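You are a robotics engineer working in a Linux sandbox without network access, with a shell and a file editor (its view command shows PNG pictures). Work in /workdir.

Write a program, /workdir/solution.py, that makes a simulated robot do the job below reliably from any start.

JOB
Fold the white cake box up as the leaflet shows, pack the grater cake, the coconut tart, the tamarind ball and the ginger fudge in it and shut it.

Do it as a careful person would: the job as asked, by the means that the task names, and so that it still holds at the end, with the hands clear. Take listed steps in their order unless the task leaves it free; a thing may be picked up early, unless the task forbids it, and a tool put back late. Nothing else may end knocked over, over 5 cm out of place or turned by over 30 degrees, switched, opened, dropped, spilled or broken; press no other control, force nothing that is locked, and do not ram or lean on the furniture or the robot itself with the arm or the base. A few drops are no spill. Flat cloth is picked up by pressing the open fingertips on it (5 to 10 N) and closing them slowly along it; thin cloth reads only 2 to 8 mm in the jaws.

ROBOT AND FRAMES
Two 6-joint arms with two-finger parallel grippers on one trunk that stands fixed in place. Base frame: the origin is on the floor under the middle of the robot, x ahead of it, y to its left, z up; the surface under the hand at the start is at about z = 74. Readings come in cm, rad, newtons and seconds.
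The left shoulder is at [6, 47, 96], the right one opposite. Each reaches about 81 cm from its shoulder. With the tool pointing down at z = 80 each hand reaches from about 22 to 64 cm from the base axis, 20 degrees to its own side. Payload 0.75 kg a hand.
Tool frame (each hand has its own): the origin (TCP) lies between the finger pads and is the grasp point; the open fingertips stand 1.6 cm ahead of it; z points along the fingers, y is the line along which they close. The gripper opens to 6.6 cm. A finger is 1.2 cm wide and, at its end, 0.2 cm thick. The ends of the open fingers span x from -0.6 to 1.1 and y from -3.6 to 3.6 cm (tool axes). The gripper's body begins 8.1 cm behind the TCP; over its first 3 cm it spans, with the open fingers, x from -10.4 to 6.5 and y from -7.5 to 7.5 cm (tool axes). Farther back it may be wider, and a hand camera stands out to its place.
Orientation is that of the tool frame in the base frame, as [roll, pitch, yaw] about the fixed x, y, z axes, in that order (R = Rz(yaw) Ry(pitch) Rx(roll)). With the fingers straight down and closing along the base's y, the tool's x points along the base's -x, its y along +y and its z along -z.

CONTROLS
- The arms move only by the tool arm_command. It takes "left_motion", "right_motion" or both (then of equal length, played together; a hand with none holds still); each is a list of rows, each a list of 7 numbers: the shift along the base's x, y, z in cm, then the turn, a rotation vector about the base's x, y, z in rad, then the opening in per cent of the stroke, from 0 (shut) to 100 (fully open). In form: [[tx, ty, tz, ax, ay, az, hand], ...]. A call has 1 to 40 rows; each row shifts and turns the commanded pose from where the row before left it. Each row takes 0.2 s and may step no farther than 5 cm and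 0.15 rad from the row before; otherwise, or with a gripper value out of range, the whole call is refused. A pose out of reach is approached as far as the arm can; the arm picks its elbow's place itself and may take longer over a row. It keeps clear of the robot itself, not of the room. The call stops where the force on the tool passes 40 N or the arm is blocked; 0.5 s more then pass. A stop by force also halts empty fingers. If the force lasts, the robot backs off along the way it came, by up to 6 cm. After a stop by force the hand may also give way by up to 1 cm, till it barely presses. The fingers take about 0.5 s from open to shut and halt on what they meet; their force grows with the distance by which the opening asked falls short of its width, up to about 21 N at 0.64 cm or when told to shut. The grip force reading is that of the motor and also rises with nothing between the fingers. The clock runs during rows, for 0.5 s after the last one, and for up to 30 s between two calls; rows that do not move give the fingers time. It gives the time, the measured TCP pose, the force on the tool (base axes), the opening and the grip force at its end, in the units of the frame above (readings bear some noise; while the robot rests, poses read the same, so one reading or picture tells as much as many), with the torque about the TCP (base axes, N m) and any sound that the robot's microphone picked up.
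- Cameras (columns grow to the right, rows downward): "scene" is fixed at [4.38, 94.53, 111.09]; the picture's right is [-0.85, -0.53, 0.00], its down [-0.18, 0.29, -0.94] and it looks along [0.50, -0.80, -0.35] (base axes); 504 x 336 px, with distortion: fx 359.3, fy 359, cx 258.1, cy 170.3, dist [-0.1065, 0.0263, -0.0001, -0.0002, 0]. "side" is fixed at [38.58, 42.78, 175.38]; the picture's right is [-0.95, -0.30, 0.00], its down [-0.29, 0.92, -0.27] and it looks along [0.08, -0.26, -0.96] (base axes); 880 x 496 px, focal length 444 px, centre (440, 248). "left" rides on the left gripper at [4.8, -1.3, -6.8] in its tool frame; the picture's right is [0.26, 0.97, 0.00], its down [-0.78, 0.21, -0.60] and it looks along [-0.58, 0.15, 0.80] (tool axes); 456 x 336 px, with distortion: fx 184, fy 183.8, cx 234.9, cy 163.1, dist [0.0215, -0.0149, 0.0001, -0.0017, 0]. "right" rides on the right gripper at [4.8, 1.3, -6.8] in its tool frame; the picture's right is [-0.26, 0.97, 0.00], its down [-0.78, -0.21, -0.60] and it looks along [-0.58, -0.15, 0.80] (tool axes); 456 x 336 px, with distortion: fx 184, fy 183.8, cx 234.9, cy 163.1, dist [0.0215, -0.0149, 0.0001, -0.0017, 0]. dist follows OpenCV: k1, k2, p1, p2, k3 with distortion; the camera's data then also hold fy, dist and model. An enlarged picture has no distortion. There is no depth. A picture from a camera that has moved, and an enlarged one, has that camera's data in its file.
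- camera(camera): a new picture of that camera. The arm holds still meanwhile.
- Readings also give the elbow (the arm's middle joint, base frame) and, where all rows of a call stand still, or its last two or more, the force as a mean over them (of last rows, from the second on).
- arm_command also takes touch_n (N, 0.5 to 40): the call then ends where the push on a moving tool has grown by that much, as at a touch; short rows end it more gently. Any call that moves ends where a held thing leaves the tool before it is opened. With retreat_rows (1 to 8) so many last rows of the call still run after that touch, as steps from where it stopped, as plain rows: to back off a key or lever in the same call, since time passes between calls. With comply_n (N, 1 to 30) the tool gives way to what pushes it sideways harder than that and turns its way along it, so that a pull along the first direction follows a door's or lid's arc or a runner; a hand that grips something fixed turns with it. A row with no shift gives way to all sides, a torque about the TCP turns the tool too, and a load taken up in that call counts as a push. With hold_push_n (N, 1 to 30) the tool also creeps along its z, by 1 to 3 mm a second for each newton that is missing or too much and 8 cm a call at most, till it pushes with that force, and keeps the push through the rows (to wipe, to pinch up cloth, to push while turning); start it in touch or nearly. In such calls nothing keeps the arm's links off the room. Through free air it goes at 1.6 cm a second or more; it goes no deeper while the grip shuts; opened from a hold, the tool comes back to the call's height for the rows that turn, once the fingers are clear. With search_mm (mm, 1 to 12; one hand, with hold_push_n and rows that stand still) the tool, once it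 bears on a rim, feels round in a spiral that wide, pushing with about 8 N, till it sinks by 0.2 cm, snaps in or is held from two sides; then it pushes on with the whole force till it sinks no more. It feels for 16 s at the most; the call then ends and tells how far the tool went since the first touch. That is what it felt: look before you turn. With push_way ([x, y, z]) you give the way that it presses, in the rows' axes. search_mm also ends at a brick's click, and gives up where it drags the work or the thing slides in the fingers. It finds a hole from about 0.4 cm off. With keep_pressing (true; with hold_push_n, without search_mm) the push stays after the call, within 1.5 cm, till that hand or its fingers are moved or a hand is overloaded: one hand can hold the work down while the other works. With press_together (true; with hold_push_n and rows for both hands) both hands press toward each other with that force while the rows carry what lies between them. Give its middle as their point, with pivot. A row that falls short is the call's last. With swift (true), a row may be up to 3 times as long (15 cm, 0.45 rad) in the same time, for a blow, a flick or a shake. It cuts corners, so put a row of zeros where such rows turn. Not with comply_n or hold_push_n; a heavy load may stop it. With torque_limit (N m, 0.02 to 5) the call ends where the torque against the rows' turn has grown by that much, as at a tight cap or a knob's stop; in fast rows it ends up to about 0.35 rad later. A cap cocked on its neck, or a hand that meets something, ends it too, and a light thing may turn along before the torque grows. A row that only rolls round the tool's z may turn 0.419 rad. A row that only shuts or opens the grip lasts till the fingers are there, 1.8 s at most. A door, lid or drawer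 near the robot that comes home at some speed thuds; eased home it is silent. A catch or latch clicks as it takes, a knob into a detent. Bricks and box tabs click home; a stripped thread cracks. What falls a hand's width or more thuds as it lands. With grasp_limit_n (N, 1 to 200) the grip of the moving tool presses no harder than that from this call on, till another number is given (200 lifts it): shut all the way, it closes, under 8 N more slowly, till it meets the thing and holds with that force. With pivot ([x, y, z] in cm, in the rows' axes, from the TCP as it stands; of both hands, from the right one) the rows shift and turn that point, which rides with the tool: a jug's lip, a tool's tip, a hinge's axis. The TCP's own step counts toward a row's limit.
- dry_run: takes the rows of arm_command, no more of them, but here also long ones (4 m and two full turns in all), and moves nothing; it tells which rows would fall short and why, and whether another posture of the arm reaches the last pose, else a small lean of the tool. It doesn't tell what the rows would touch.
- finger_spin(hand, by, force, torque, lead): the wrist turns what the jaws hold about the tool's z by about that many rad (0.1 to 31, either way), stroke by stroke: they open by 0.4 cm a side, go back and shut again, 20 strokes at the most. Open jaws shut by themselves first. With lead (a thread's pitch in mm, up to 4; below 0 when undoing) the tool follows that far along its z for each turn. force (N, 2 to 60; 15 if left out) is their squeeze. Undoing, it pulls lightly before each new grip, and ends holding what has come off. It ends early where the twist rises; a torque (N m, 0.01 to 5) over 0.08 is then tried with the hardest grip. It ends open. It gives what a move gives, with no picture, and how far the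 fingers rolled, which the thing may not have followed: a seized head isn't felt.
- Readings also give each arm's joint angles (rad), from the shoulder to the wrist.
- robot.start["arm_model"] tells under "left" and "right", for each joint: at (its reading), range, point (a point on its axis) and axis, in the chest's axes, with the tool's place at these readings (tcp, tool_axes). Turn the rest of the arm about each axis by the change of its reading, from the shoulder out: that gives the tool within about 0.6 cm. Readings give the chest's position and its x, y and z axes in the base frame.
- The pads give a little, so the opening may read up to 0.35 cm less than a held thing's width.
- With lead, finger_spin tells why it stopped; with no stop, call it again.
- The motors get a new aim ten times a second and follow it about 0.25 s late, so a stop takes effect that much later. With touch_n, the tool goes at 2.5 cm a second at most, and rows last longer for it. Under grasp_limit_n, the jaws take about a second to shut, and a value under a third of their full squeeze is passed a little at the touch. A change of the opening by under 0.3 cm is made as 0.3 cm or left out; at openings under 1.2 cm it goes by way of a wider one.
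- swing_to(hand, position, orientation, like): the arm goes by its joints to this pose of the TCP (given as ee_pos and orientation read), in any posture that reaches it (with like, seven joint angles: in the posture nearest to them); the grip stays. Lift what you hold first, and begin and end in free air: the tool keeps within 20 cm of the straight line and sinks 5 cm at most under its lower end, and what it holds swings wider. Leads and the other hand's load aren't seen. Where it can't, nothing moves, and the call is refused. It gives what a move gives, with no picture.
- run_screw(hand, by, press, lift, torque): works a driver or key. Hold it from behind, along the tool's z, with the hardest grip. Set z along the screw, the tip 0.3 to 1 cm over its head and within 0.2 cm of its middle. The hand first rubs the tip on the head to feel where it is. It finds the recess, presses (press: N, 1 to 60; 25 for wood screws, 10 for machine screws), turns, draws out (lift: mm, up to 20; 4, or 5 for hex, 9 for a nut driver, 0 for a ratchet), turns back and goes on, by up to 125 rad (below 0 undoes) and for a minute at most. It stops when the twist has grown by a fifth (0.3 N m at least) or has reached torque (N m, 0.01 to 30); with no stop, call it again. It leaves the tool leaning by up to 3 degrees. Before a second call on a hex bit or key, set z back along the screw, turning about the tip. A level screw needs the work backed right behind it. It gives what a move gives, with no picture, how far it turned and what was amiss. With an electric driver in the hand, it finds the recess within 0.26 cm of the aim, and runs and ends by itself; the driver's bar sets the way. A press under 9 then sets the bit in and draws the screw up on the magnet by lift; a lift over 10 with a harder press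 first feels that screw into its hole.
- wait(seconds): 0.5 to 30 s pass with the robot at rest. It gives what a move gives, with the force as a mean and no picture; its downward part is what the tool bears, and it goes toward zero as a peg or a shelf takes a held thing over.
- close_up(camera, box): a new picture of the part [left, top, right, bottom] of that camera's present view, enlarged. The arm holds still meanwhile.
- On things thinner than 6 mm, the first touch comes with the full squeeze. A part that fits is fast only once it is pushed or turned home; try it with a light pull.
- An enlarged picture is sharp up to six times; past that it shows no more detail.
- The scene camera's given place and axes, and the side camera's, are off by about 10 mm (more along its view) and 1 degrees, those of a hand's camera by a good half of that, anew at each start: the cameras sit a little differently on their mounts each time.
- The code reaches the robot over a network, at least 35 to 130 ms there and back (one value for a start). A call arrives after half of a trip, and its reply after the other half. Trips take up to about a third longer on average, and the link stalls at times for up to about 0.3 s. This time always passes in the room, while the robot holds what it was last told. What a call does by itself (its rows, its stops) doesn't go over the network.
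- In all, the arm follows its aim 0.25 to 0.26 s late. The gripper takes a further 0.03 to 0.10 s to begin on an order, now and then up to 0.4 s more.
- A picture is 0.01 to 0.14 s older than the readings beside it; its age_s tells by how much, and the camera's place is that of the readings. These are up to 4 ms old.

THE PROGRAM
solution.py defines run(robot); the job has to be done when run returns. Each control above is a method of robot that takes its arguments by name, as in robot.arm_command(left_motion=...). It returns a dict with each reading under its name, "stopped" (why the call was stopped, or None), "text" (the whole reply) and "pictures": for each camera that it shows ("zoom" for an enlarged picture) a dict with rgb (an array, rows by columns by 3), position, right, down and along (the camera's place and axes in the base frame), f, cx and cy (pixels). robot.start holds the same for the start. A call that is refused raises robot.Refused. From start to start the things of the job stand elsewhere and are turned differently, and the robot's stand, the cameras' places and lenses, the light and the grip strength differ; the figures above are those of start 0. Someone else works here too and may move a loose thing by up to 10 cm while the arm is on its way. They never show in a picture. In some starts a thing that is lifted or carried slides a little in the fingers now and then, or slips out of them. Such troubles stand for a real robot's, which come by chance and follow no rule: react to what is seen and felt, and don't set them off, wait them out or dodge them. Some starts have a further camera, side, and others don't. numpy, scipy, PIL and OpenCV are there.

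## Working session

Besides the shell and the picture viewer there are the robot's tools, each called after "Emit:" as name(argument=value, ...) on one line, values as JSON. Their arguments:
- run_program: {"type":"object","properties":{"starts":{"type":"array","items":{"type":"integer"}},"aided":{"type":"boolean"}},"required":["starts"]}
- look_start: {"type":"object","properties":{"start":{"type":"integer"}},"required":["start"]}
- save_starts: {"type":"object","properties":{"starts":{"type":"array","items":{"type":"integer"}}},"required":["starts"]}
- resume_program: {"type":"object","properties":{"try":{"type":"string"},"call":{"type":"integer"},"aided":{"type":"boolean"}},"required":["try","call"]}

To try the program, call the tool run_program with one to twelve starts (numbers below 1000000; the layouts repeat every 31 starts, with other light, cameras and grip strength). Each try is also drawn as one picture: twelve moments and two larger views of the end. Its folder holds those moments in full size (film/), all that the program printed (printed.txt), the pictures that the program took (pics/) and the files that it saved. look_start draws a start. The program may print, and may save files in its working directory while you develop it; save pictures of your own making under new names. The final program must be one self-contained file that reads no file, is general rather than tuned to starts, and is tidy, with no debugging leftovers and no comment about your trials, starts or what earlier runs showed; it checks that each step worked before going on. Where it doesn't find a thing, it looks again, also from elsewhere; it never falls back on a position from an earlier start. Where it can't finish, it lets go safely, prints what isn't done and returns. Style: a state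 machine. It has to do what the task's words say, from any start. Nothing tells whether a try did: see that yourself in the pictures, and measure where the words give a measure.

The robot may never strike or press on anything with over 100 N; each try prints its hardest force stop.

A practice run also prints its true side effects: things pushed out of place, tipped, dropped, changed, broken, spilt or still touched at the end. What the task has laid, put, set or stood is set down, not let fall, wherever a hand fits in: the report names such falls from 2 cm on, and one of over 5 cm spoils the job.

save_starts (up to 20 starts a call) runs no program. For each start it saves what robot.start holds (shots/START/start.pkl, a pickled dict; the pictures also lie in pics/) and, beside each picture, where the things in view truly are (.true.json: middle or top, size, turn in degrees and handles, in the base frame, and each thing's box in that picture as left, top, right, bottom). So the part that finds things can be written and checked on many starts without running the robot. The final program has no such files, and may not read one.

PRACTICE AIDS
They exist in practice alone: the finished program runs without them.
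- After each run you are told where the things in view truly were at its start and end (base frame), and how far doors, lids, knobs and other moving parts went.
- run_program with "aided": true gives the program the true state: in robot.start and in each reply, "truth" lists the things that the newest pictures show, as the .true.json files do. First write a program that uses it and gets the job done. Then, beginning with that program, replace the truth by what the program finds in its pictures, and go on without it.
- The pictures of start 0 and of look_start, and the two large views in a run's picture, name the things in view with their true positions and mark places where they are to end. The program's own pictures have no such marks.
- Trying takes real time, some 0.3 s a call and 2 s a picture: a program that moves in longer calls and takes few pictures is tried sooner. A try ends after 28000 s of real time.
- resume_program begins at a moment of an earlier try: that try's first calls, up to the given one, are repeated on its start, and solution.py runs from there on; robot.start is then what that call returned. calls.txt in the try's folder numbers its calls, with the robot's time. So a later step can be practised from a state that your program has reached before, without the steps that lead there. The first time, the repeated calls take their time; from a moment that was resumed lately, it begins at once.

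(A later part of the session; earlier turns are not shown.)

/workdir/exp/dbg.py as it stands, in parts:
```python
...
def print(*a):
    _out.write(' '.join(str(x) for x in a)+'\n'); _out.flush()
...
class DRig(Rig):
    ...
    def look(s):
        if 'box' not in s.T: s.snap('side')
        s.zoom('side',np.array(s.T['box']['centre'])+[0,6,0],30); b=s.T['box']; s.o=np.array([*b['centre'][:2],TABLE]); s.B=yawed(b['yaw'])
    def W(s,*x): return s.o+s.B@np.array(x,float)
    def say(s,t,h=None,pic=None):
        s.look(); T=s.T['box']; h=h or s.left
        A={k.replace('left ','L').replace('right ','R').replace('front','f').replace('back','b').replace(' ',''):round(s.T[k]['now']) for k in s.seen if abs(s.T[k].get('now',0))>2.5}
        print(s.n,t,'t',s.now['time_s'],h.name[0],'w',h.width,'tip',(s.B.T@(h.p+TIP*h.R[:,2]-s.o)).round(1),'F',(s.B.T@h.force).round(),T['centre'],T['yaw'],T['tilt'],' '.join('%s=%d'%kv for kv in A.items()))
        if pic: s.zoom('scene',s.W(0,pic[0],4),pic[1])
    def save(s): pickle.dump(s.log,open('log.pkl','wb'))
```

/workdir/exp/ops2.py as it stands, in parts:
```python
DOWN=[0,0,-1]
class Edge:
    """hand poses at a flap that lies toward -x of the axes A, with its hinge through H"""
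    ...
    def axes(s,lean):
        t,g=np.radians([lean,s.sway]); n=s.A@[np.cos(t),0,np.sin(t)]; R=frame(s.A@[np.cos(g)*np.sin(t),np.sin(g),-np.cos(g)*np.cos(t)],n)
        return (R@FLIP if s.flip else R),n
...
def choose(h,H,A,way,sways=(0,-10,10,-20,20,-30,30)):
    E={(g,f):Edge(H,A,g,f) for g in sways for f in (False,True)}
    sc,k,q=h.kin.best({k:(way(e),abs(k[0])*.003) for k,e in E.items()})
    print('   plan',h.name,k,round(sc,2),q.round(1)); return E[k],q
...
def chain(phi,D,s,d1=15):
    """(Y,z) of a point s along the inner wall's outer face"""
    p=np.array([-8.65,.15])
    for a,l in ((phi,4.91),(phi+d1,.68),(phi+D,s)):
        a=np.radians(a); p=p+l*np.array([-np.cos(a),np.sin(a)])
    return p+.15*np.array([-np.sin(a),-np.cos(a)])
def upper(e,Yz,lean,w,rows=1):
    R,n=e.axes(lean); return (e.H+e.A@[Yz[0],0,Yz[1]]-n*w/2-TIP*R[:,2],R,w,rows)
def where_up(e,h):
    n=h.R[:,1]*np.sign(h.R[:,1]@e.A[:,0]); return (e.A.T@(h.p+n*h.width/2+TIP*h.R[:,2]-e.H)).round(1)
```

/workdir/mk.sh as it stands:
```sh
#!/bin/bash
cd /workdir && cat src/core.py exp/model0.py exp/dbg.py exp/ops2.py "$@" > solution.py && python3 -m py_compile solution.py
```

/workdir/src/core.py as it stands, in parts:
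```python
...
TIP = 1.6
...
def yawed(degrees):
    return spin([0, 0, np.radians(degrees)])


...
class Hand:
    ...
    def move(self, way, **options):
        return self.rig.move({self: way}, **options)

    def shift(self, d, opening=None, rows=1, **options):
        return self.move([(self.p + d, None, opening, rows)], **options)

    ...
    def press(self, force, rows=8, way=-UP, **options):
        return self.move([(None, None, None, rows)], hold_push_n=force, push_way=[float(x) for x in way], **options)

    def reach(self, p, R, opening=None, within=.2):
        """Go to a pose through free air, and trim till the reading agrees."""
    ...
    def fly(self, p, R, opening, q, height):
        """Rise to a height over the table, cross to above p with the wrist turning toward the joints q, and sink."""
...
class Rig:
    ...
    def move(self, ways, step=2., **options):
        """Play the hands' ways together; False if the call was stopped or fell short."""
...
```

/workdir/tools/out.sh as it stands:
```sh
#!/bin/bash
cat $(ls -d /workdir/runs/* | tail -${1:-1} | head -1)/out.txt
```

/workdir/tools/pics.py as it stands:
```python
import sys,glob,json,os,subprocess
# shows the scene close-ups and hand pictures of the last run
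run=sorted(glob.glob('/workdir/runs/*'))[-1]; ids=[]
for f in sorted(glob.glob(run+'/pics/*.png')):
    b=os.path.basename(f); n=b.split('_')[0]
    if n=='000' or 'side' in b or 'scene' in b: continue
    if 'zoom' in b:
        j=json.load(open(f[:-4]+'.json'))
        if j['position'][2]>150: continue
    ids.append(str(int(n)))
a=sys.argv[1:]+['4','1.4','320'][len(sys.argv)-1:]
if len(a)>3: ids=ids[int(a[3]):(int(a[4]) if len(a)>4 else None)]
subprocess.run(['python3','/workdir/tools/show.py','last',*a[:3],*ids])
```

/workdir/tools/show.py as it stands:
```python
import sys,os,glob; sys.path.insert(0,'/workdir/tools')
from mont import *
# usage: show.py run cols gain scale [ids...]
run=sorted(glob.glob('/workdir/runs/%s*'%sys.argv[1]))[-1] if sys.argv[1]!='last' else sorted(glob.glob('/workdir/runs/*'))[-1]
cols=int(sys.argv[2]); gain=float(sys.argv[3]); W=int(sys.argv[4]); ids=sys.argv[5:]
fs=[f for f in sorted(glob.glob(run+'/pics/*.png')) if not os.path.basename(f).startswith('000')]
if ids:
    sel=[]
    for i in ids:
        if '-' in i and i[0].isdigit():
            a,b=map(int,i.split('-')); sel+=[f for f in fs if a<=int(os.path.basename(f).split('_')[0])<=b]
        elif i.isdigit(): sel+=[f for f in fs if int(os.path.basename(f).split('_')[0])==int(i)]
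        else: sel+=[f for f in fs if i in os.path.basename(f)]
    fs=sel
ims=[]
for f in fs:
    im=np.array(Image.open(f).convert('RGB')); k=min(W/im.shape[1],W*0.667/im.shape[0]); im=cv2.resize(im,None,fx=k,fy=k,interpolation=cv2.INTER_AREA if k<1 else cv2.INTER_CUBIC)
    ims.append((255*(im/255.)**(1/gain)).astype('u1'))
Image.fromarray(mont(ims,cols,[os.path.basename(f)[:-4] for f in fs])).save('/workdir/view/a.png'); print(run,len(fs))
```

Emit:
resume_program(try="053_start0", call=230, aided=true)

```text
start 0: the program ran to its end; ended at 300 s after 26 calls; force stops 0; side effects: sweet box is still touched; sweet box roll is still touched; picture: runs/060_start0/film.png
truly, at the start (base frame, cm): white cake box middle [41.0, 19.8, 74.1], turned 17.0 degrees; grater cake middle [45.0, -8.2, 75.5], turned -69.0 degrees; white cake box inside top [41.0, 19.9, 74.3], turned 17.0 degrees; coconut tart middle [47.3, -15.9, 75.4], turned -73.0 degrees; tamarind ball middle [53.0, -5.7, 75.7], turned -73.0 degrees; ginger fudge middle [55.4, -13.4, 75.4], turned 7.0 degrees; white cake box left side middle [30.9, 16.7, 74.1], turned to 0.0 degrees (shut 90.0, open 0.0); white cake box left front ear middle [34.1, 5.9, 74.1], turned to -0.0 degrees (shut 90.0, open 0.0); white cake box front wall middle [44.2, 9.1, 74.1], turned to -0.0 degrees (shut 90.0, open 0.0); white cake box wall top middle [45.0, 6.4, 74.1], turned to -0.0 degrees (shut 90.0, open 0.0); white cake box left back ear middle [27.7, 27.3, 74.1], turned to 0.0 degrees (shut 90.0, open 0.0); cooling tray middle [50.2, -10.8, 74.6], turned -73.0 degrees; white cake box inner wall middle [45.8, 3.8, 74.1], turned to 0.0 degrees (shut 90.0, open 0.0); white cake box back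 wall middle [37.9, 30.4, 74.1], turned to -0.0 degrees (shut 90.0, open 0.0); white cake box right side middle [51.2, 22.8, 74.1], turned to 0.0 degrees (shut 90.0, open 0.0); white cake box right front ear middle [54.4, 12.0, 74.1], turned to -0.0 degrees (shut 90.0, open 0.0)
truly, at the end (base frame, cm): white cake box middle [40.9, 22.0, 74.1], turned -12.0 degrees; grater cake middle [45.5, -11.4, 75.5], turned -70.0 degrees; white cake box inside top [40.9, 22.2, 74.3], turned -12.0 degrees; coconut tart middle [47.4, -16.0, 75.4], turned -73.0 degrees; tamarind ball middle [53.0, -5.8, 75.7], turned -72.0 degrees; ginger fudge middle [55.4, -13.4, 75.4], turned 7.0 degrees; white cake box wall top middle [38.1, 9.3, 77.1], turned to 4.8 degrees (shut 90.0, open 0.0); white cake box front wall middle [38.6, 11.6, 75.5], turned to 34.3 degrees (shut 90.0, open 0.0); white cake box inner wall middle [37.9, 8.6, 79.7], turned to 39.2 degrees (shut 90.0, open 0.0); white cake box left front ear middle [32.6, 14.4, 77.4], turned to 73.0 degrees (shut 90.0, open 0.0); white cake box right front ear middle [45.0, 11.7, 77.4], turned to 73.3 degrees (shut 90.0, open 0.0); white cake box back wall middle [43.2, 32.9, 74.1], turned to 0.1 degrees (shut 90.0, open 0.0); white cake box left back ear middle [36.4, 32.3, 77.4], turned to 73.5 degrees (shut 90.0, open 0.0); white cake box right back ear middle [49.1, 29.4, 77.3], turned to 75.7 degrees (shut 90.0, open 0.0); white cake box left side middle [32.0, 23.9, 76.5], turned to 69.1 degrees (shut 90.0, open 0.0); white cake box right side middle [49.6, 20.1, 76.5], turned to 71.1 degrees (shut 90.0, open 0.0)
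truly, parts that move: white cake box left side turns from 90 (shut) to 0 (open) degrees: 0 at the start, 0 to 69.1 on the way, 69.1 at the end; white cake box left front ear turns from 90 (shut) to 0 (open) degrees: -0 at the start, -0 to 81.9 on the way, 73 at the end; white cake box front wall turns from 90 (shut) to 0 (open) degrees: -0 at the start, -0 to 65.2 on the way, 34.3 at the end; white cake box wall top turns from 90 (shut) to 0 (open) degrees: -0 at the start, -0 to 16.9 on the way, 4.8 at the end; white cake box left back ear turns from 90 (shut) to 0 (open) degrees: 0 at the start, 0 to 73.7 on the way, 73.5 at the end; white cake box inner wall turns from 90 (shut) to 0 (open) degrees: 0 at the start, 0 to 74.7 on the way, 39.2 at the end; white cake box back wall turns from 90 (shut) to 0 (open) degrees: -0 at the start, -0 to 0.1 on the way, 0.1 at the end; white cake box right side turns from 90 (shut) to 0 (open) degrees: 0 at the start, 0 to 75 on the way, 71.1 at the end
```

```bash
cd /workdir; tools/out.sh; python3 tools/pics.py 3 1.4 450 1
```

```text
   plan right (0, False) 0.1 [0.9 0.7 1.7 1.3 0.3 0. ]
8 down [-20.1  -0.1   0.6] t 285.3 r w 0.0 tip [ -0.5 -20.1   0.6] F [-3. -6.  6.] [40.3, 21.3, 74.1] -13.0 0 innerwall=8 Lbear=74 Rbear=76 Lside=68 Rside=75 Rfear=73 Lfear=73
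10 in [-18.4  -0.4   0.1] t 287.9 r w 0.0 tip [ -0.4 -18.7   0.1] F [ -6. -26.  14.] [40.5, 21.5, 74.1] -13.0 0 innerwall=9 Lbear=74 Rbear=76 Lside=68 Rside=75 Rfear=73 Lfear=73
12 6 [-14.2  -0.2   4.6] t 291.0 r w 0.0 tip [ -0.5 -14.6   4.6] F [ -3. -17.   4.] [40.5, 21.6, 74.1] -13.0 0 innerwall=64 walltop=17 Lbear=74 Rbear=76 Rfear=73 Lfear=73 Lside=68 Rside=75
14 8 [-11.5   0.1   6.1] t 292.4 r w 0.0 tip [ -0.8 -11.8   6.1] F [ -4. -20.   2.] [40.5, 21.5, 74.1] -13.0 0 innerwall=74 walltop=16 fwall=24 Lbear=74 Rbear=76 Lfear=73 Rfear=73 Lside=68 Rside=75
16 10 [-8.3  0.1  7.4] t 293.8 r w 0.0 tip [-0.8 -8.5  7.4] F [ -6. -22.   3.] [40.5, 21.5, 74.1] -13.0 0 innerwall=72 walltop=16 fwall=54 Lbear=74 Lfear=73 Rbear=76 Rfear=76 Lside=68 Rside=73
20 11 [-6.8  0.1  7.2] t 295.4 r w 2.99 tip [-0.9 -8.4  6.5] F [-2. -9. 13.] [40.6, 21.5, 74.1] -13.0 0 innerwall=75 walltop=15 fwall=65 Lfear=82 Rfear=80 Lbear=74 Rbear=76 Lside=69 Rside=71
22 12 [-7.1  0.1  2.8] t 297.4 r w 5.47 tip [ -1.3 -10.5   1.7] F [ -6. -18.   3.] [40.9, 22.0, 74.1] -12.0 0 walltop=5 fwall=26 innerwall=39 Lfear=73 Rfear=73 Lbear=74 Rbear=76 Lside=69 Rside=71
25 13 [-6.4  0.   3.9] t 299.4 r w 4.93 tip [-1.2 -9.4  2.8] F [-3. -7. -1.] [40.9, 22.0, 74.1] -12.0 0 walltop=5 fwall=34 innerwall=39 Lfear=73 Rfear=73 Lbear=74 Rbear=76 Lside=69 Rside=71
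/workdir/runs/060_start0 3
```

View /workdir/view/a.png

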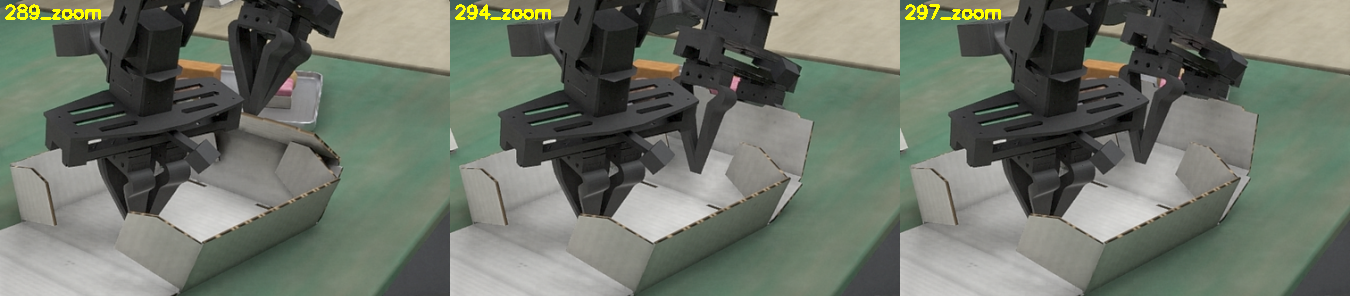

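```bash
cd /workdir; cat > exp/e36.py <<'E'
def run(robot):
    r=DRig(robot); r.look(); h=r.right; h.opening=0; r.left.opening=0
    r.left.press(14,4,keep_pressing=True); L=26; S=3.1
    def way(e):
        return [upper(e,(-20.3,3),40,0),upper(e,(-20.3,.9),40,0),
          upper(e,(-18.3,1.5),38,0,2),upper(e,(-17.6,3),33,0,2),upper(e,(-16.6,4.1),28,0,3),
          upper(e,(-14.3,4.3),L,0,4),upper(e,(-17,4),L,0,2),upper(e,(-19,3),L,0,2),upper(e,(-19,1.9),L,2,2),upper(e,(-17.4,1.9),L,2,2),upper(e,(-15.8,3),L,4,2),
          upper(e,chain(5,82,S),L,6,2)]+[upper(e,chain(p,90,S),L,6,2) for p in (20,35,50,58)]+[
          upper(e,chain(66,112,S),L,6,4),upper(e,chain(74,135,S),L,6,4),upper(e,chain(80,155,S),L,5,4)]
    e,q=choose(h,r.W(-.5,0,0),r.B@yawed(90),way); w=way(e)
    h.fly(*w[0][:3],q,10); h.reach(*w[1][:3],within=.3); h.press(1,5)
    h.shift(e.A@[2.4,0,0],rows=10,hold_push_n=1,push_way=DOWN)
    j=2
    for i in (8,11,15,16,17,18):
        h.move(w[j:i+1]); j=i+1; r.say('%d %s'%(i,where_up(e,h)),h,pic=(-8,12) if i in(16,17,18) else None)
    r.save()
E
./mk.sh exp/e36.py
```

```text
(no output)
```

Emit:
resume_program(try="053_start0", call=230, aided=true)

```text
start 0: the program ran to its end; ended at 300 s after 24 calls; force stops 0; side effects: sweet box is still touched; sweet box inner is still touched; picture: runs/061_start0/film.png
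truly, at the start (base frame, cm): white cake box middle [41.0, 19.8, 74.1], turned 17.0 degrees; grater cake middle [45.0, -8.2, 75.5], turned -69.0 degrees; white cake box inside top [41.0, 19.9, 74.3], turned 17.0 degrees; coconut tart middle [47.3, -15.9, 75.4], turned -73.0 degrees; tamarind ball middle [53.0, -5.7, 75.7], turned -73.0 degrees; ginger fudge middle [55.4, -13.4, 75.4], turned 7.0 degrees; white cake box left side middle [30.9, 16.7, 74.1], turned to 0.0 degrees (shut 90.0, open 0.0); white cake box left front ear middle [34.1, 5.9, 74.1], turned to -0.0 degrees (shut 90.0, open 0.0); white cake box front wall middle [44.2, 9.1, 74.1], turned to -0.0 degrees (shut 90.0, open 0.0); white cake box wall top middle [45.0, 6.4, 74.1], turned to -0.0 degrees (shut 90.0, open 0.0); white cake box left back ear middle [27.7, 27.3, 74.1], turned to 0.0 degrees (shut 90.0, open 0.0); cooling tray middle [50.2, -10.8, 74.6], turned -73.0 degrees; white cake box inner wall middle [45.8, 3.8, 74.1], turned to 0.0 degrees (shut 90.0, open 0.0); white cake box back wall middle [37.9, 30.4, 74.1], turned to -0.0 degrees (shut 90.0, open 0.0); white cake box right side middle [51.2, 22.8, 74.1], turned to 0.0 degrees (shut 90.0, open 0.0); white cake box right front ear middle [54.4, 12.0, 74.1], turned to -0.0 degrees (shut 90.0, open 0.0)
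truly, at the end (base frame, cm): white cake box middle [40.6, 21.7, 74.1], turned -13.0 degrees; grater cake middle [45.5, -11.4, 75.5], turned -70.0 degrees; white cake box inside top [40.7, 21.8, 74.3], turned -13.0 degrees; coconut tart middle [47.4, -16.0, 75.4], turned -73.0 degrees; tamarind ball middle [53.0, -5.8, 75.7], turned -72.0 degrees; ginger fudge middle [55.4, -13.4, 75.4], turned 7.0 degrees; white cake box inner wall middle [38.0, 9.9, 75.4], turned to 141.1 degrees (shut 90.0, open 0.0); white cake box front wall middle [38.2, 10.8, 74.1], turned to -0.1 degrees (shut 90.0, open 0.0); white cake box wall top middle [37.6, 8.1, 74.2], turned to 10.0 degrees (shut 90.0, open 0.0); white cake box left front ear middle [32.4, 14.3, 77.5], turned to 76.7 degrees (shut 90.0, open 0.0); white cake box right front ear middle [44.5, 11.6, 77.3], turned to 76.9 degrees (shut 90.0, open 0.0); white cake box back wall middle [43.1, 32.5, 74.1], turned to 0.1 degrees (shut 90.0, open 0.0); white cake box left back ear middle [36.2, 32.0, 77.4], turned to 73.6 degrees (shut 90.0, open 0.0); white cake box right back ear middle [48.7, 29.1, 77.2], turned to 75.8 degrees (shut 90.0, open 0.0); white cake box left side middle [31.8, 23.7, 76.4], turned to 68.0 degrees (shut 90.0, open 0.0); white cake box right side middle [49.2, 19.7, 76.5], turned to 75.0 degrees (shut 90.0, open 0.0)
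truly, parts that move: white cake box left side turns from 90 (shut) to 0 (open) degrees: 0 at the start, 0 to 68 on the way, 68 at the end; white cake box left front ear turns from 90 (shut) to 0 (open) degrees: -0 at the start, -0 to 76.7 on the way, 76.7 at the end; white cake box front wall turns from 90 (shut) to 0 (open) degrees: -0 at the start, -0.1 to 8 on the way, -0.1 at the end; white cake box wall top turns from 90 (shut) to 0 (open) degrees: -0 at the start, -0 to 12.7 on the way, 10 at the end; white cake box left back ear turns from 90 (shut) to 0 (open) degrees: 0 at the start, 0 to 73.7 on the way, 73.6 at the end; white cake box inner wall turns from 90 (shut) to 0 (open) degrees: 0 at the start, 0 to 141.1 on the way, 141.1 at the end; white cake box back wall turns from 90 (shut) to 0 (open) degrees: -0 at the start, -0 to 0.1 on the way, 0.1 at the end; white cake box right side turns from 90 (shut) to 0 (open) degrees: 0 at the start, 0 to 75 on the way, 75 at the end
```

```bash
cd /workdir; tools/out.sh; python3 tools/pics.py 3 1.4 450 1
```

```text
   plan right (0, False) 0.14 [0.9 0.7 1.7 1.3 0.3 0. ]
10 8 [-18.7   0.4   1.5] t 291.5 r w 2.04 tip [ -1.2 -19.9   1.1] F [2. 5. 1.] [40.5, 21.5, 74.1] -13.0 0 innerwall=30 walltop=3 Lbear=74 Rbear=76 Lside=68 Rside=75 Lfear=73 Rfear=73
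12 11 [-14.3  -0.3   4.5] t 293.3 r w 5.98 tip [ -0.5 -17.5   3.1] F [ -4. -15.   5.] [40.6, 21.7, 74.1] -13.0 0 innerwall=67 walltop=13 Lbear=74 Rbear=76 Lside=68 Rside=75 Rfear=73 Lfear=73
14 15 [-8.8  0.1  6.3] t 295.6 r w 6.05 tip [ -0.9 -12.    5. ] F [ -4. -17.   2.] [40.6, 21.7, 74.1] -13.0 0 innerwall=56 walltop=3 fwall=8 Lfear=73 Lbear=74 Rbear=76 Rfear=73 Lside=68 Rside=75
16 16 [-7.7 -0.1  5.5] t 297.0 r w 6.12 tip [ -0.8 -10.9   4.2] F [ -6. -21.   4.] [40.6, 21.7, 74.1] -13.0 0 innerwall=75 walltop=7 fwall=8 Lfear=73 Rfear=73 Lbear=74 Rbear=76 Lside=68 Rside=75
20 17 [-7.   0.   4.7] t 298.6 r w 6.12 tip [ -0.8 -10.2   3.3] F [ -5. -20.   8.] [40.6, 21.7, 74.1] -13.0 0 innerwall=108 walltop=10 Lfear=73 Rfear=73 Lbear=74 Rbear=76 Lside=68 Rside=75
23 18 [-7.3  0.1  3.7] t 300.1 r w 4.96 tip [ -0.8 -10.    2.6] F [ -4. -15.   8.] [40.6, 21.7, 74.1] -13.0 0 innerwall=141 walltop=10 Lfear=77 Rfear=77 Lbear=74 Rbear=76 Lside=68 Rside=75
/workdir/runs/061_start0 3
```

View /workdir/view/a.png

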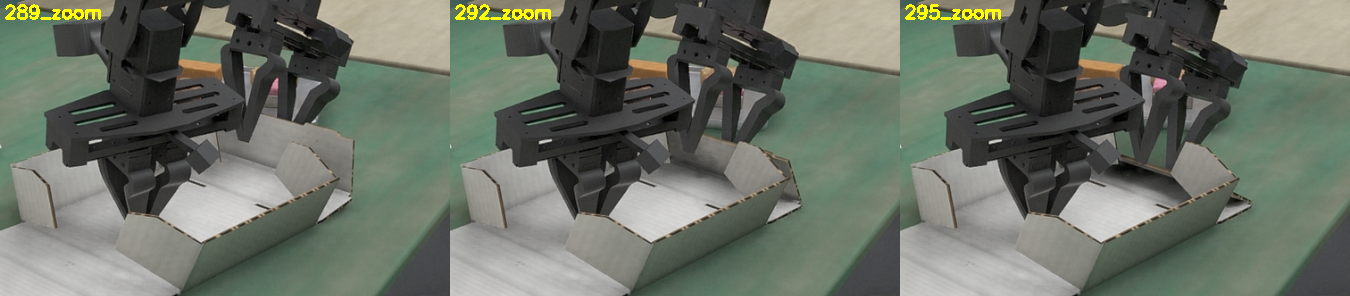

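```bash
cd /workdir; tail -4 runs/059_start0/calls.txt; cat >> exp/ops2.py <<'E'
def lower(e,Yz,lean,w,rows=1):
    R,n=e.axes(lean); return (e.H+e.A@[Yz[0],0,Yz[1]]+n*w/2-TIP*R[:,2],R,w,rows)
def polar(a,r): return np.array([-8.65-r*np.cos(np.radians(a)),.15+r*np.sin(np.radians(a))])
def both(e,h):
    n=h.R[:,1]*np.sign(h.R[:,1]@e.A[:,0]); return 'A%s B%s'%tuple((e.A.T@(h.p+k*n*h.width/2+TIP*h.R[:,2]-e.H))[::2].round(1) for k in (-1,1))
E
python3 - <<'E'
s=open('/workdir/exp/dbg.py').read()
s=s.replace("""print(s.n,t,'t',s.now['time_s'],h.name[0],'w',h.width,'tip',(s.B.T@(h.p+TIP*h.R[:,2]-s.o)).round(1),'F',(s.B.T@h.force).round(),T['centre'],T['yaw'],T['tilt'],' '.join('%s=%d'%kv for kv in A.items()))""",
"""old=getattr(s,'A',{}); s.A=dict(old,**A); s.A.update({k:0 for k in old if k not in A and k in names}); A={k:v for k,v in sorted(s.A.items()) if abs(v-old.get(k,0))>1}
        s.A.update({k:old.get(k,0) for k in s.A if k not in A})
        print(s.n,t,h.name[0],'w%.1f'%h.width,'tip',(s.B.T@(h.p+TIP*h.R[:,2]-s.o)).round(1),'F',(s.B.T@h.force).round().astype(int),T['centre'],int(T['yaw']),int(T['tilt']),' '.join('%s=%d'%kv for kv in A.items()))""")
s=s.replace("""        A={k.replace('left ','L').replace('right ','R').replace('front','f').replace('back','b').replace(' ',''):round(s.T[k]['now']) for k in s.seen if abs(s.T[k].get('now',0))>2.5}""",
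"""        short=lambda k:k.replace('left ','L').replace('right ','R').replace('front','f').replace('back','b').replace(' ',''); names=[short(k) for k in s.seen]
        A={short(k):round(s.T[k]['now']) for k in s.seen if abs(s.T[k].get('now',0))>2.5}""")
open('/workdir/exp/dbg.py','w').write(s)
E
cat > exp/e37.py <<'E'
def run(robot):
    r=DRig(robot); r.look(); h=r.right; h.opening=0; r.left.opening=0; r.say('start',h)
    r.left.press(14,4,keep_pressing=True); L=42; W=6.5
    def way(e):
        return [lower(e,(-19,3),35,0),lower(e,(-17,1.7),L,W),lower(e,(-14.6,1.7),L,W,2)]+[lower(e,polar(a,5),L,W,2) for a in (24,36,48,60)]+[
          lower(e,polar(35,7),L,W,2),lower(e,(-15.3,1),L,W,2),lower(e,(-13,1),L,W,2)]+[lower(e,polar(a,4.2),L,W,2) for a in (25,40,55,70,80)]
    e,q=choose(h,r.W(-.5,0,0),r.B@yawed(90),way); w=way(e)
    j=0
    for i in (2,6,8,9,12,14):
        h.move(w[j:i+1]); j=i+1; r.say('%d %s'%(i,both(e,h)),h,pic=(-8,12) if i in(6,9,14) else None)
    r.save()
E
./mk.sh exp/e37.py
```

```text
253 296.9 s close_up
254 299.2 s arm_command
255 299.3 s close_up
256 299.4 s close_up
```

Emit:
resume_program(try="059_start0", call=254, aided=true)

```text
start 0: the program ran to its end; ended at 311 s after 20 calls; force stops 0; side effects: sweet box is still touched; picture: runs/062_start0/film.png
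truly, at the start (base frame, cm): white cake box middle [41.0, 19.8, 74.1], turned 17.0 degrees; grater cake middle [45.0, -8.2, 75.5], turned -69.0 degrees; white cake box inside top [41.0, 19.9, 74.3], turned 17.0 degrees; coconut tart middle [47.3, -15.9, 75.4], turned -73.0 degrees; tamarind ball middle [53.0, -5.7, 75.7], turned -73.0 degrees; ginger fudge middle [55.4, -13.4, 75.4], turned 7.0 degrees; white cake box left side middle [30.9, 16.7, 74.1], turned to 0.0 degrees (shut 90.0, open 0.0); white cake box left front ear middle [34.1, 5.9, 74.1], turned to -0.0 degrees (shut 90.0, open 0.0); white cake box front wall middle [44.2, 9.1, 74.1], turned to -0.0 degrees (shut 90.0, open 0.0); white cake box wall top middle [45.0, 6.4, 74.1], turned to -0.0 degrees (shut 90.0, open 0.0); white cake box left back ear middle [27.7, 27.3, 74.1], turned to 0.0 degrees (shut 90.0, open 0.0); cooling tray middle [50.2, -10.8, 74.6], turned -73.0 degrees; white cake box inner wall middle [45.8, 3.8, 74.1], turned to 0.0 degrees (shut 90.0, open 0.0); white cake box back wall middle [37.9, 30.4, 74.1], turned to -0.0 degrees (shut 90.0, open 0.0); white cake box right side middle [51.2, 22.8, 74.1], turned to 0.0 degrees (shut 90.0, open 0.0); white cake box right front ear middle [54.4, 12.0, 74.1], turned to -0.0 degrees (shut 90.0, open 0.0)
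truly, at the end (base frame, cm): white cake box middle [40.9, 21.9, 74.1], turned -13.0 degrees; grater cake middle [45.5, -11.4, 75.5], turned -70.0 degrees; white cake box inside top [40.9, 22.0, 74.3], turned -13.0 degrees; coconut tart middle [47.4, -16.0, 75.4], turned -73.0 degrees; tamarind ball middle [53.0, -5.8, 75.7], turned -72.0 degrees; ginger fudge middle [55.4, -13.4, 75.4], turned 7.0 degrees; white cake box back wall middle [43.3, 32.7, 74.1], turned to 0.1 degrees (shut 90.0, open 0.0); white cake box left front ear middle [32.5, 14.3, 77.5], turned to 73.1 degrees (shut 90.0, open 0.0); white cake box inner wall middle [37.7, 7.8, 76.7], turned to 80.0 degrees (shut 90.0, open 0.0); white cake box front wall middle [38.4, 11.0, 74.2], turned to 1.1 degrees (shut 90.0, open 0.0); white cake box right front ear middle [44.9, 11.6, 77.3], turned to 73.4 degrees (shut 90.0, open 0.0); white cake box left back ear middle [36.3, 32.2, 77.4], turned to 73.6 degrees (shut 90.0, open 0.0); white cake box right back ear middle [49.0, 29.3, 77.3], turned to 75.8 degrees (shut 90.0, open 0.0); white cake box wall top middle [37.8, 8.3, 74.3], turned to 4.2 degrees (shut 90.0, open 0.0); white cake box left side middle [32.0, 23.9, 76.4], turned to 67.1 degrees (shut 90.0, open 0.0); white cake box right side middle [49.5, 19.9, 76.5], turned to 73.3 degrees (shut 90.0, open 0.0)
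truly, parts that move: white cake box left side turns from 90 (shut) to 0 (open) degrees: 0 at the start, 0 to 67.5 on the way, 67.1 at the end; white cake box left front ear turns from 90 (shut) to 0 (open) degrees: -0 at the start, -0 to 74.9 on the way, 73.1 at the end; white cake box front wall turns from 90 (shut) to 0 (open) degrees: -0 at the start, -0.1 to 9.5 on the way, 1.1 at the end; white cake box wall top turns from 90 (shut) to 0 (open) degrees: -0 at the start, -0 to 17.1 on the way, 4.2 at the end; white cake box left back ear turns from 90 (shut) to 0 (open) degrees: 0 at the start, 0 to 73.7 on the way, 73.6 at the end; white cake box inner wall turns from 90 (shut) to 0 (open) degrees: 0 at the start, 0 to 150.3 on the way, 80 at the end; white cake box back wall turns from 90 (shut) to 0 (open) degrees: -0 at the start, -0 to 0.1 on the way, 0.1 at the end; white cake box right side turns from 90 (shut) to 0 (open) degrees: 0 at the start, 0 to 75 on the way, 73.3 at the end
```

```bash
cd /workdir; tools/out.sh; python3 tools/pics.py 3 1.4 450 -3; tail -3 runs/062*/calls.txt
```

```text
3 start r w0.0 tip [ -1.5 -17.2   4.2] F [ 5 14 -6] [40.5, 21.5, 74.1] -13 0 Lbear=74 Lfear=73 Lside=67 Rbear=76 Rfear=73 Rside=73 innerwall=78 walltop=5
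   plan right (0, False) 0.19 [1.  0.7 1.6 0.7 0.3 0.6]
6 2 A[-14.4   2.7] B[-9.7  7.1] r w6.5 tip [ -0.4 -12.1   4.9] F [ -4 -11   4] [40.6, 21.5, 74.1] -13 0 
8 6 A[-11.2   4.2] B[-6.3  8.6] r w6.6 tip [-0.5 -8.8  6.4] F [ -5 -17   3] [40.6, 21.5, 74.1] -13 0 fwall=5 innerwall=118 walltop=8
12 8 A[-15.3   1.3] B[-10.4   5.7] r w6.5 tip [ -0.7 -12.9   3.5] F [1 1 3] [40.6, 21.5, 74.1] -13 0 fwall=0 innerwall=78 walltop=5
14 9 A[-13.5   0.9] B[-8.5  5.2] r w6.6 tip [ -0.4 -11.2   3. ] F [ -7 -27  12] [40.7, 21.6, 74.1] -13 0 innerwall=128 walltop=7
17 12 A[-10.7   3.4] B[-5.9  7.8] r w6.6 tip [-0.8 -8.8  5.6] F [ -4 -16   4] [40.9, 21.9, 74.1] -13 0 fwall=4 walltop=9
19 14 A[-9.3  4.2] B[-4.4  8.5] r w6.5 tip [-1.  -7.3  6.4] F [ -5 -16   3] [40.9, 21.9, 74.1] -13 0 fwall=0 innerwall=84 walltop=4
/workdir/runs/062_start0 3
272 311.1 s arm_command
273 311.1 s close_up
274 311.2 s close_up
```

View /workdir/view/a.png

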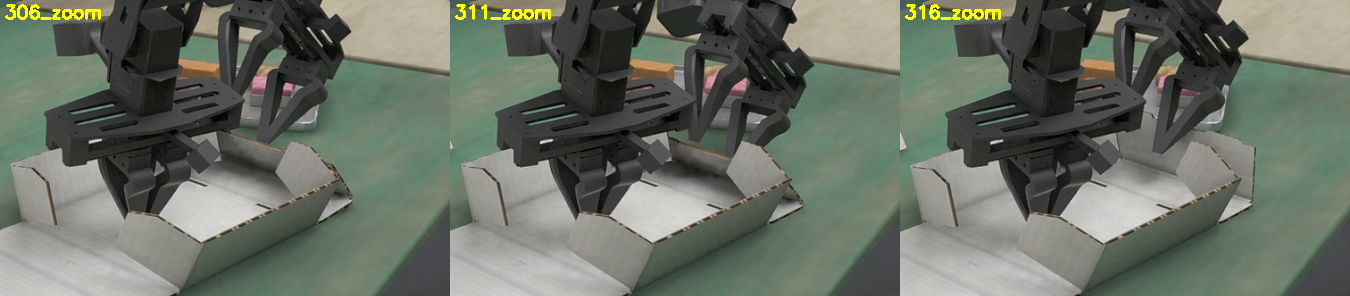

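```bash
cd /workdir; cat >> exp/ops2.py <<'E'
def middle(e,Yz,lean,w,rows=1):
    R,n=e.axes(lean); return (e.H+e.A@[Yz[0],0,Yz[1]]-TIP*R[:,2],R,w,rows)
E
cat > exp/e38.py <<'E'
def run(robot):
    r=DRig(robot); r.look(); h=r.right; h.opening=0; r.left.opening=0; r.say('start',h)
    r.left.press(14,4,keep_pressing=True); L=42; W=6.5
    def way(e):
        return [middle(e,(-17.5,7.5),25,4.5),middle(e,(-15.1,2.2),25,4.5),middle(e,(-15.1,2.2),25,0,6),middle(e,(-14.9,3.6),25,0,3),middle(e,(-14.2,5.4),25,0,6),
          middle(e,(-14.9,3.4),25,0,3),middle(e,(-14.6,3.4),25,4.5,3),middle(e,(-17,8),25,4.5,2),
          lower(e,(-18,4),L,W,2),lower(e,(-15.3,.5),L,W,2)]+[lower(e,polar(a,4.2),L,W,2) for a in (25,40,55,70,80)]
    e,q=choose(h,r.W(-.5,.9,.3),r.B@yawed(90),way); w=way(e)
    h.move([middle(e,(-18,8),25,0),w[0],w[1]]); h.reach(*w[1][:3],within=.25); r.say('straddle %s'%both(e,h),h)
    j=2
    for i in (2,4,7):
        h.move(w[j:i+1]); j=i+1; r.say('%d %s'%(i,both(e,h)),h)
    h.move(w[8:10]); h.reach(*w[9][:3],within=.25); h.press(1,4); h.shift(e.A@[2.3,0,0],rows=10,hold_push_n=1,push_way=DOWN); r.say('in %s'%both(e,h),h,pic=(-8,12))
    j=10
    for i in (12,14):
        h.move(w[j:i+1]); j=i+1; r.say('%d %s'%(i,both(e,h)),h,pic=(-8,12))
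    r.save()
E
./mk.sh exp/e38.py
```

```text
(no output)
```

Emit:
resume_program(try="059_start0", call=254, aided=true)

```text
start 0: the program ran to its end; ended at 326 s after 27 calls; force stops 0; side effects: sweet box is still touched; sweet box front is still touched; picture: runs/063_start0/film.png
truly, at the start (base frame, cm): white cake box middle [41.0, 19.8, 74.1], turned 17.0 degrees; grater cake middle [45.0, -8.2, 75.5], turned -69.0 degrees; white cake box inside top [41.0, 19.9, 74.3], turned 17.0 degrees; coconut tart middle [47.3, -15.9, 75.4], turned -73.0 degrees; tamarind ball middle [53.0, -5.7, 75.7], turned -73.0 degrees; ginger fudge middle [55.4, -13.4, 75.4], turned 7.0 degrees; white cake box left side middle [30.9, 16.7, 74.1], turned to 0.0 degrees (shut 90.0, open 0.0); white cake box left front ear middle [34.1, 5.9, 74.1], turned to -0.0 degrees (shut 90.0, open 0.0); white cake box front wall middle [44.2, 9.1, 74.1], turned to -0.0 degrees (shut 90.0, open 0.0); white cake box wall top middle [45.0, 6.4, 74.1], turned to -0.0 degrees (shut 90.0, open 0.0); white cake box left back ear middle [27.7, 27.3, 74.1], turned to 0.0 degrees (shut 90.0, open 0.0); cooling tray middle [50.2, -10.8, 74.6], turned -73.0 degrees; white cake box inner wall middle [45.8, 3.8, 74.1], turned to 0.0 degrees (shut 90.0, open 0.0); white cake box back wall middle [37.9, 30.4, 74.1], turned to -0.0 degrees (shut 90.0, open 0.0); white cake box right side middle [51.2, 22.8, 74.1], turned to 0.0 degrees (shut 90.0, open 0.0); white cake box right front ear middle [54.4, 12.0, 74.1], turned to -0.0 degrees (shut 90.0, open 0.0)
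truly, at the end (base frame, cm): white cake box middle [40.8, 21.5, 74.1], turned -12.0 degrees; grater cake middle [45.5, -11.4, 75.5], turned -70.0 degrees; white cake box inside top [40.8, 21.6, 74.3], turned -12.0 degrees; coconut tart middle [47.4, -16.0, 75.4], turned -73.0 degrees; tamarind ball middle [53.0, -5.8, 75.7], turned -72.0 degrees; ginger fudge middle [55.4, -13.4, 75.4], turned 7.0 degrees; white cake box inner wall middle [39.3, 14.7, 80.8], turned to 64.6 degrees (shut 90.0, open 0.0); white cake box wall top middle [38.8, 12.6, 79.4], turned to 3.2 degrees (shut 90.0, open 0.0); white cake box front wall middle [38.9, 12.8, 76.6], turned to 85.2 degrees (shut 90.0, open 0.0); white cake box back wall middle [43.2, 32.3, 74.1], turned to 0.1 degrees (shut 90.0, open 0.0); white cake box left front ear middle [32.8, 15.0, 77.5], turned to 94.6 degrees (shut 90.0, open 0.0); white cake box right front ear middle [45.1, 12.1, 77.4], turned to 91.5 degrees (shut 90.0, open 0.0); white cake box left back ear middle [36.2, 31.8, 77.4], turned to 73.6 degrees (shut 90.0, open 0.0); white cake box right back ear middle [49.0, 28.9, 77.3], turned to 75.8 degrees (shut 90.0, open 0.0); white cake box left side middle [31.9, 23.4, 76.4], turned to 67.2 degrees (shut 90.0, open 0.0); white cake box right side middle [49.5, 19.5, 76.5], turned to 70.4 degrees (shut 90.0, open 0.0)
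truly, parts that move: white cake box left side turns from 90 (shut) to 0 (open) degrees: 0 at the start, 0 to 67.2 on the way, 67.2 at the end; white cake box left front ear turns from 90 (shut) to 0 (open) degrees: -0 at the start, -0 to 94.6 on the way, 94.6 at the end; white cake box front wall turns from 90 (shut) to 0 (open) degrees: -0 at the start, -0 to 85.2 on the way, 85.2 at the end; white cake box wall top turns from 90 (shut) to 0 (open) degrees: -0 at the start, -0 to 5 on the way, 3.2 at the end; white cake box left back ear turns from 90 (shut) to 0 (open) degrees: 0 at the start, 0 to 73.6 on the way, 73.6 at the end; white cake box inner wall turns from 90 (shut) to 0 (open) degrees: 0 at the start, 0 to 77.6 on the way, 64.6 at the end; white cake box back wall turns from 90 (shut) to 0 (open) degrees: -0 at the start, -0 to 0.1 on the way, 0.1 at the end; white cake box right side turns from 90 (shut) to 0 (open) degrees: 0 at the start, 0 to 73.3 on the way, 70.4 at the end
```

```bash
cd /workdir; tools/out.sh; python3 tools/pics.py 3 1.4 450 -3; tail -3 runs/063*/calls.txt
```

```text
3 start r w0.0 tip [ -1.5 -17.2   4.2] F [ 5 14 -6] [40.5, 21.5, 74.1] -13 0 Lbear=74 Lfear=73 Lside=67 Rbear=76 Rfear=73 Rside=73 innerwall=78 walltop=5
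   plan right (0, True) 0.21 [ 1.   0.7  1.3  0.2  0.7 -2.1]
8 straddle A[-17.1   1.2] B[-13.    3.1] r w4.6 tip [ -0.7 -14.1   2.4] F [ 4 11 -5] [40.6, 21.4, 74.1] -13 0 
10 2 A[-15.3   2.5] B[-15.    2.6] r w0.3 tip [ -0.5 -14.3   2.9] F [-2 -8  0] [40.6, 21.5, 74.1] -13 0 innerwall=69
12 4 A[-14.7   4.7] B[-14.4   4.8] r w0.3 tip [ -0.7 -13.7   5. ] F [ -1 -13  -5] [40.8, 21.5, 74.1] -12 0 fwall=23 innerwall=48
14 7 A[-18.4   7.5] B[-14.4   9.5] r w4.5 tip [ -1.4 -15.5   8.8] F [ 5 15 -4] [40.8, 21.5, 74.1] -12 0 fwall=5 innerwall=65
19 in A[-13.3   0.1] B[-8.4  4.5] r w6.6 tip [ -0.8 -10.    2.6] F [ -6 -18   6] [40.8, 21.5, 74.1] -12 0 fwall=14
23 12 A[-11.3   2.7] B[-6.3  7.1] r w6.6 tip [-0.9 -7.9  5.2] F [ -5 -20   3] [40.8, 21.5, 74.1] -12 0 fwall=51
26 14 A[-9.5  3.8] B[-4.5  8.2] r w6.6 tip [-0.9 -6.1  6.3] F [ -6 -22   0] [40.8, 21.5, 74.1] -12 0 Lfear=94 Rfear=91 Rside=70 fwall=85 walltop=3
/workdir/runs/063_start0 3
279 326.1 s arm_command
280 326.2 s close_up
281 326.3 s close_up
```

View /workdir/view/a.png

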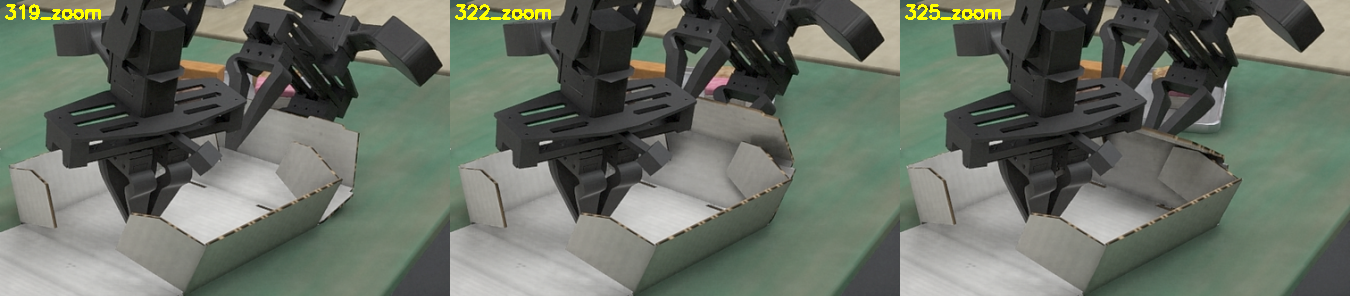

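```bash
cd /workdir; cat > exp/e39.py <<'E'
def run(robot):
    r=DRig(robot); r.look(); h=r.right; h.opening=6.5; r.left.opening=0; r.say('start',h)
    r.left.press(14,4,keep_pressing=True)
    e=Edge(r.W(-.5,.55,.3),r.B@yawed(90),0,True)
    for A,L,w in (((-9.4,4.4),48,6.5),((-9.4,4.4),48,4.3),((-9.35,3.4),33,4.1),((-9.15,2.1),30,3.6),((-9,1.3),26,2.9)):
        h.move([lower(e,A,L,w,6)]); r.say('%s'%both(e,h),h,pic=(-8,12) if L<40 else None)
    r.save()
E
./mk.sh exp/e39.py
```

```text
(no output)
```

Emit:
resume_program(try="063_start0", call=279, aided=true)

```text
start 0: the program ran to its end; ended at 337 s after 18 calls; force stops 0; side effects: sweet box is still touched; sweet box front is still touched; sweet box inner is still touched; picture: runs/064_start0/film.png
truly, at the start (base frame, cm): white cake box middle [41.0, 19.8, 74.1], turned 17.0 degrees; grater cake middle [45.0, -8.2, 75.5], turned -69.0 degrees; white cake box inside top [41.0, 19.9, 74.3], turned 17.0 degrees; coconut tart middle [47.3, -15.9, 75.4], turned -73.0 degrees; tamarind ball middle [53.0, -5.7, 75.7], turned -73.0 degrees; ginger fudge middle [55.4, -13.4, 75.4], turned 7.0 degrees; white cake box left side middle [30.9, 16.7, 74.1], turned to 0.0 degrees (shut 90.0, open 0.0); white cake box left front ear middle [34.1, 5.9, 74.1], turned to -0.0 degrees (shut 90.0, open 0.0); white cake box front wall middle [44.2, 9.1, 74.1], turned to -0.0 degrees (shut 90.0, open 0.0); white cake box wall top middle [45.0, 6.4, 74.1], turned to -0.0 degrees (shut 90.0, open 0.0); white cake box left back ear middle [27.7, 27.3, 74.1], turned to 0.0 degrees (shut 90.0, open 0.0); cooling tray middle [50.2, -10.8, 74.6], turned -73.0 degrees; white cake box inner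 wall middle [45.8, 3.8, 74.1], turned to 0.0 degrees (shut 90.0, open 0.0); white cake box back wall middle [37.9, 30.4, 74.1], turned to -0.0 degrees (shut 90.0, open 0.0); white cake box right side middle [51.2, 22.8, 74.1], turned to 0.0 degrees (shut 90.0, open 0.0); white cake box right front ear middle [54.4, 12.0, 74.1], turned to -0.0 degrees (shut 90.0, open 0.0)
truly, at the end (base frame, cm): white cake box middle [41.0, 21.6, 74.1], turned -11.0 degrees; grater cake middle [45.5, -11.4, 75.5], turned -70.0 degrees; white cake box inside top [41.0, 21.7, 74.3], turned -11.0 degrees; coconut tart middle [47.4, -16.0, 75.4], turned -73.0 degrees; tamarind ball middle [53.0, -5.8, 75.7], turned -72.0 degrees; ginger fudge middle [55.4, -13.4, 75.4], turned 7.0 degrees; white cake box inner wall middle [39.6, 14.5, 80.2], turned to 93.2 degrees (shut 90.0, open 0.0); white cake box wall top middle [39.1, 12.3, 79.3], turned to -7.4 degrees (shut 90.0, open 0.0); white cake box front wall middle [39.2, 12.7, 76.6], turned to 82.0 degrees (shut 90.0, open 0.0); white cake box left front ear middle [33.3, 15.2, 77.4], turned to 100.9 degrees (shut 90.0, open 0.0); white cake box back wall middle [43.2, 32.5, 74.1], turned to 0.1 degrees (shut 90.0, open 0.0); white cake box right front ear middle [45.5, 12.6, 77.4], turned to 98.4 degrees (shut 90.0, open 0.0); white cake box left back ear middle [36.4, 31.8, 77.3], turned to 73.6 degrees (shut 90.0, open 0.0); white cake box right back ear middle [49.0, 29.1, 77.3], turned to 75.7 degrees (shut 90.0, open 0.0); white cake box left side middle [32.2, 23.3, 76.5], turned to 70.5 degrees (shut 90.0, open 0.0); white cake box right side middle [49.7, 19.8, 76.5], turned to 71.6 degrees (shut 90.0, open 0.0)
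truly, parts that move: white cake box left side turns from 90 (shut) to 0 (open) degrees: 0 at the start, 0 to 70.5 on the way, 70.5 at the end; white cake box left front ear turns from 90 (shut) to 0 (open) degrees: -0 at the start, -0 to 100.9 on the way, 100.9 at the end; white cake box front wall turns from 90 (shut) to 0 (open) degrees: -0 at the start, -0 to 85.6 on the way, 82 at the end; white cake box wall top turns from 90 (shut) to 0 (open) degrees: -0 at the start, -7.4 to 5 on the way, -7.4 at the end; white cake box left back ear turns from 90 (shut) to 0 (open) degrees: 0 at the start, 0 to 73.6 on the way, 73.6 at the end; white cake box inner wall turns from 90 (shut) to 0 (open) degrees: 0 at the start, 0 to 93.2 on the way, 93.2 at the end; white cake box back wall turns from 90 (shut) to 0 (open) degrees: -0 at the start, -0 to 0.1 on the way, 0.1 at the end; white cake box right side turns from 90 (shut) to 0 (open) degrees: 0 at the start, 0 to 73.3 on the way, 71.6 at the end
```

```bash
cd /workdir; tools/out.sh; python3 tools/pics.py 3 1.4 450 -3; tail -3 runs/064*/calls.txt
```

```text
3 start r w6.6 tip [-0.9 -6.1  6.3] F [ -6 -23   0] [40.8, 21.5, 74.1] -12 0 Lbear=74 Lfear=95 Lside=67 Rbear=76 Rfear=92 Rside=70 fwall=85 innerwall=64 walltop=3
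6 A[-9.4  3.3] B[-4.9  8.2] r w6.6 tip [-0.9 -6.6  6.1] F [ 7 14 -8] [40.8, 21.5, 74.1] -12 0 Lfear=90 Rfear=88 fwall=83
8 A[-10.1   3.2] B[-6.5  7.2] r w5.3 tip [-0.7 -7.9  5.5] F [ 3  5 -4] [40.9, 21.6, 74.1] -12 0 Lfear=81 Lside=70 Rfear=81 fwall=69 innerwall=90 walltop=-3
10 A[-9.5  4. ] B[-5.3  6.9] r w5.1 tip [-1.  -6.8  5.8] F [ -4 -13   2] [41.0, 21.5, 74.1] -11 0 Lfear=94 Rfear=92 fwall=77
14 A[-9.2  4. ] B[-4.9  6.7] r w5.1 tip [-1.  -6.6  5.7] F [ -6 -17  15] [41.0, 21.6, 74.1] -11 0 Lfear=98 Rfear=96 fwall=80 innerwall=93 walltop=-7
  ! 16 right an: row 4 (row 4: joint 2 at its end (1 is at the shoulder); short by 0.7 cm and 0.017 rad)
17 A[-9.   3.9] B[-4.7  6.6] r w5.1 tip [-1.  -6.4  5.6] F [ 3 10 20] [41.0, 21.6, 74.1] -11 0 Lfear=101 Rfear=98 Rside=72 fwall=82
/workdir/runs/064_start0 3
295 337.1 s arm_command
296 337.2 s close_up
297 337.3 s close_up
```

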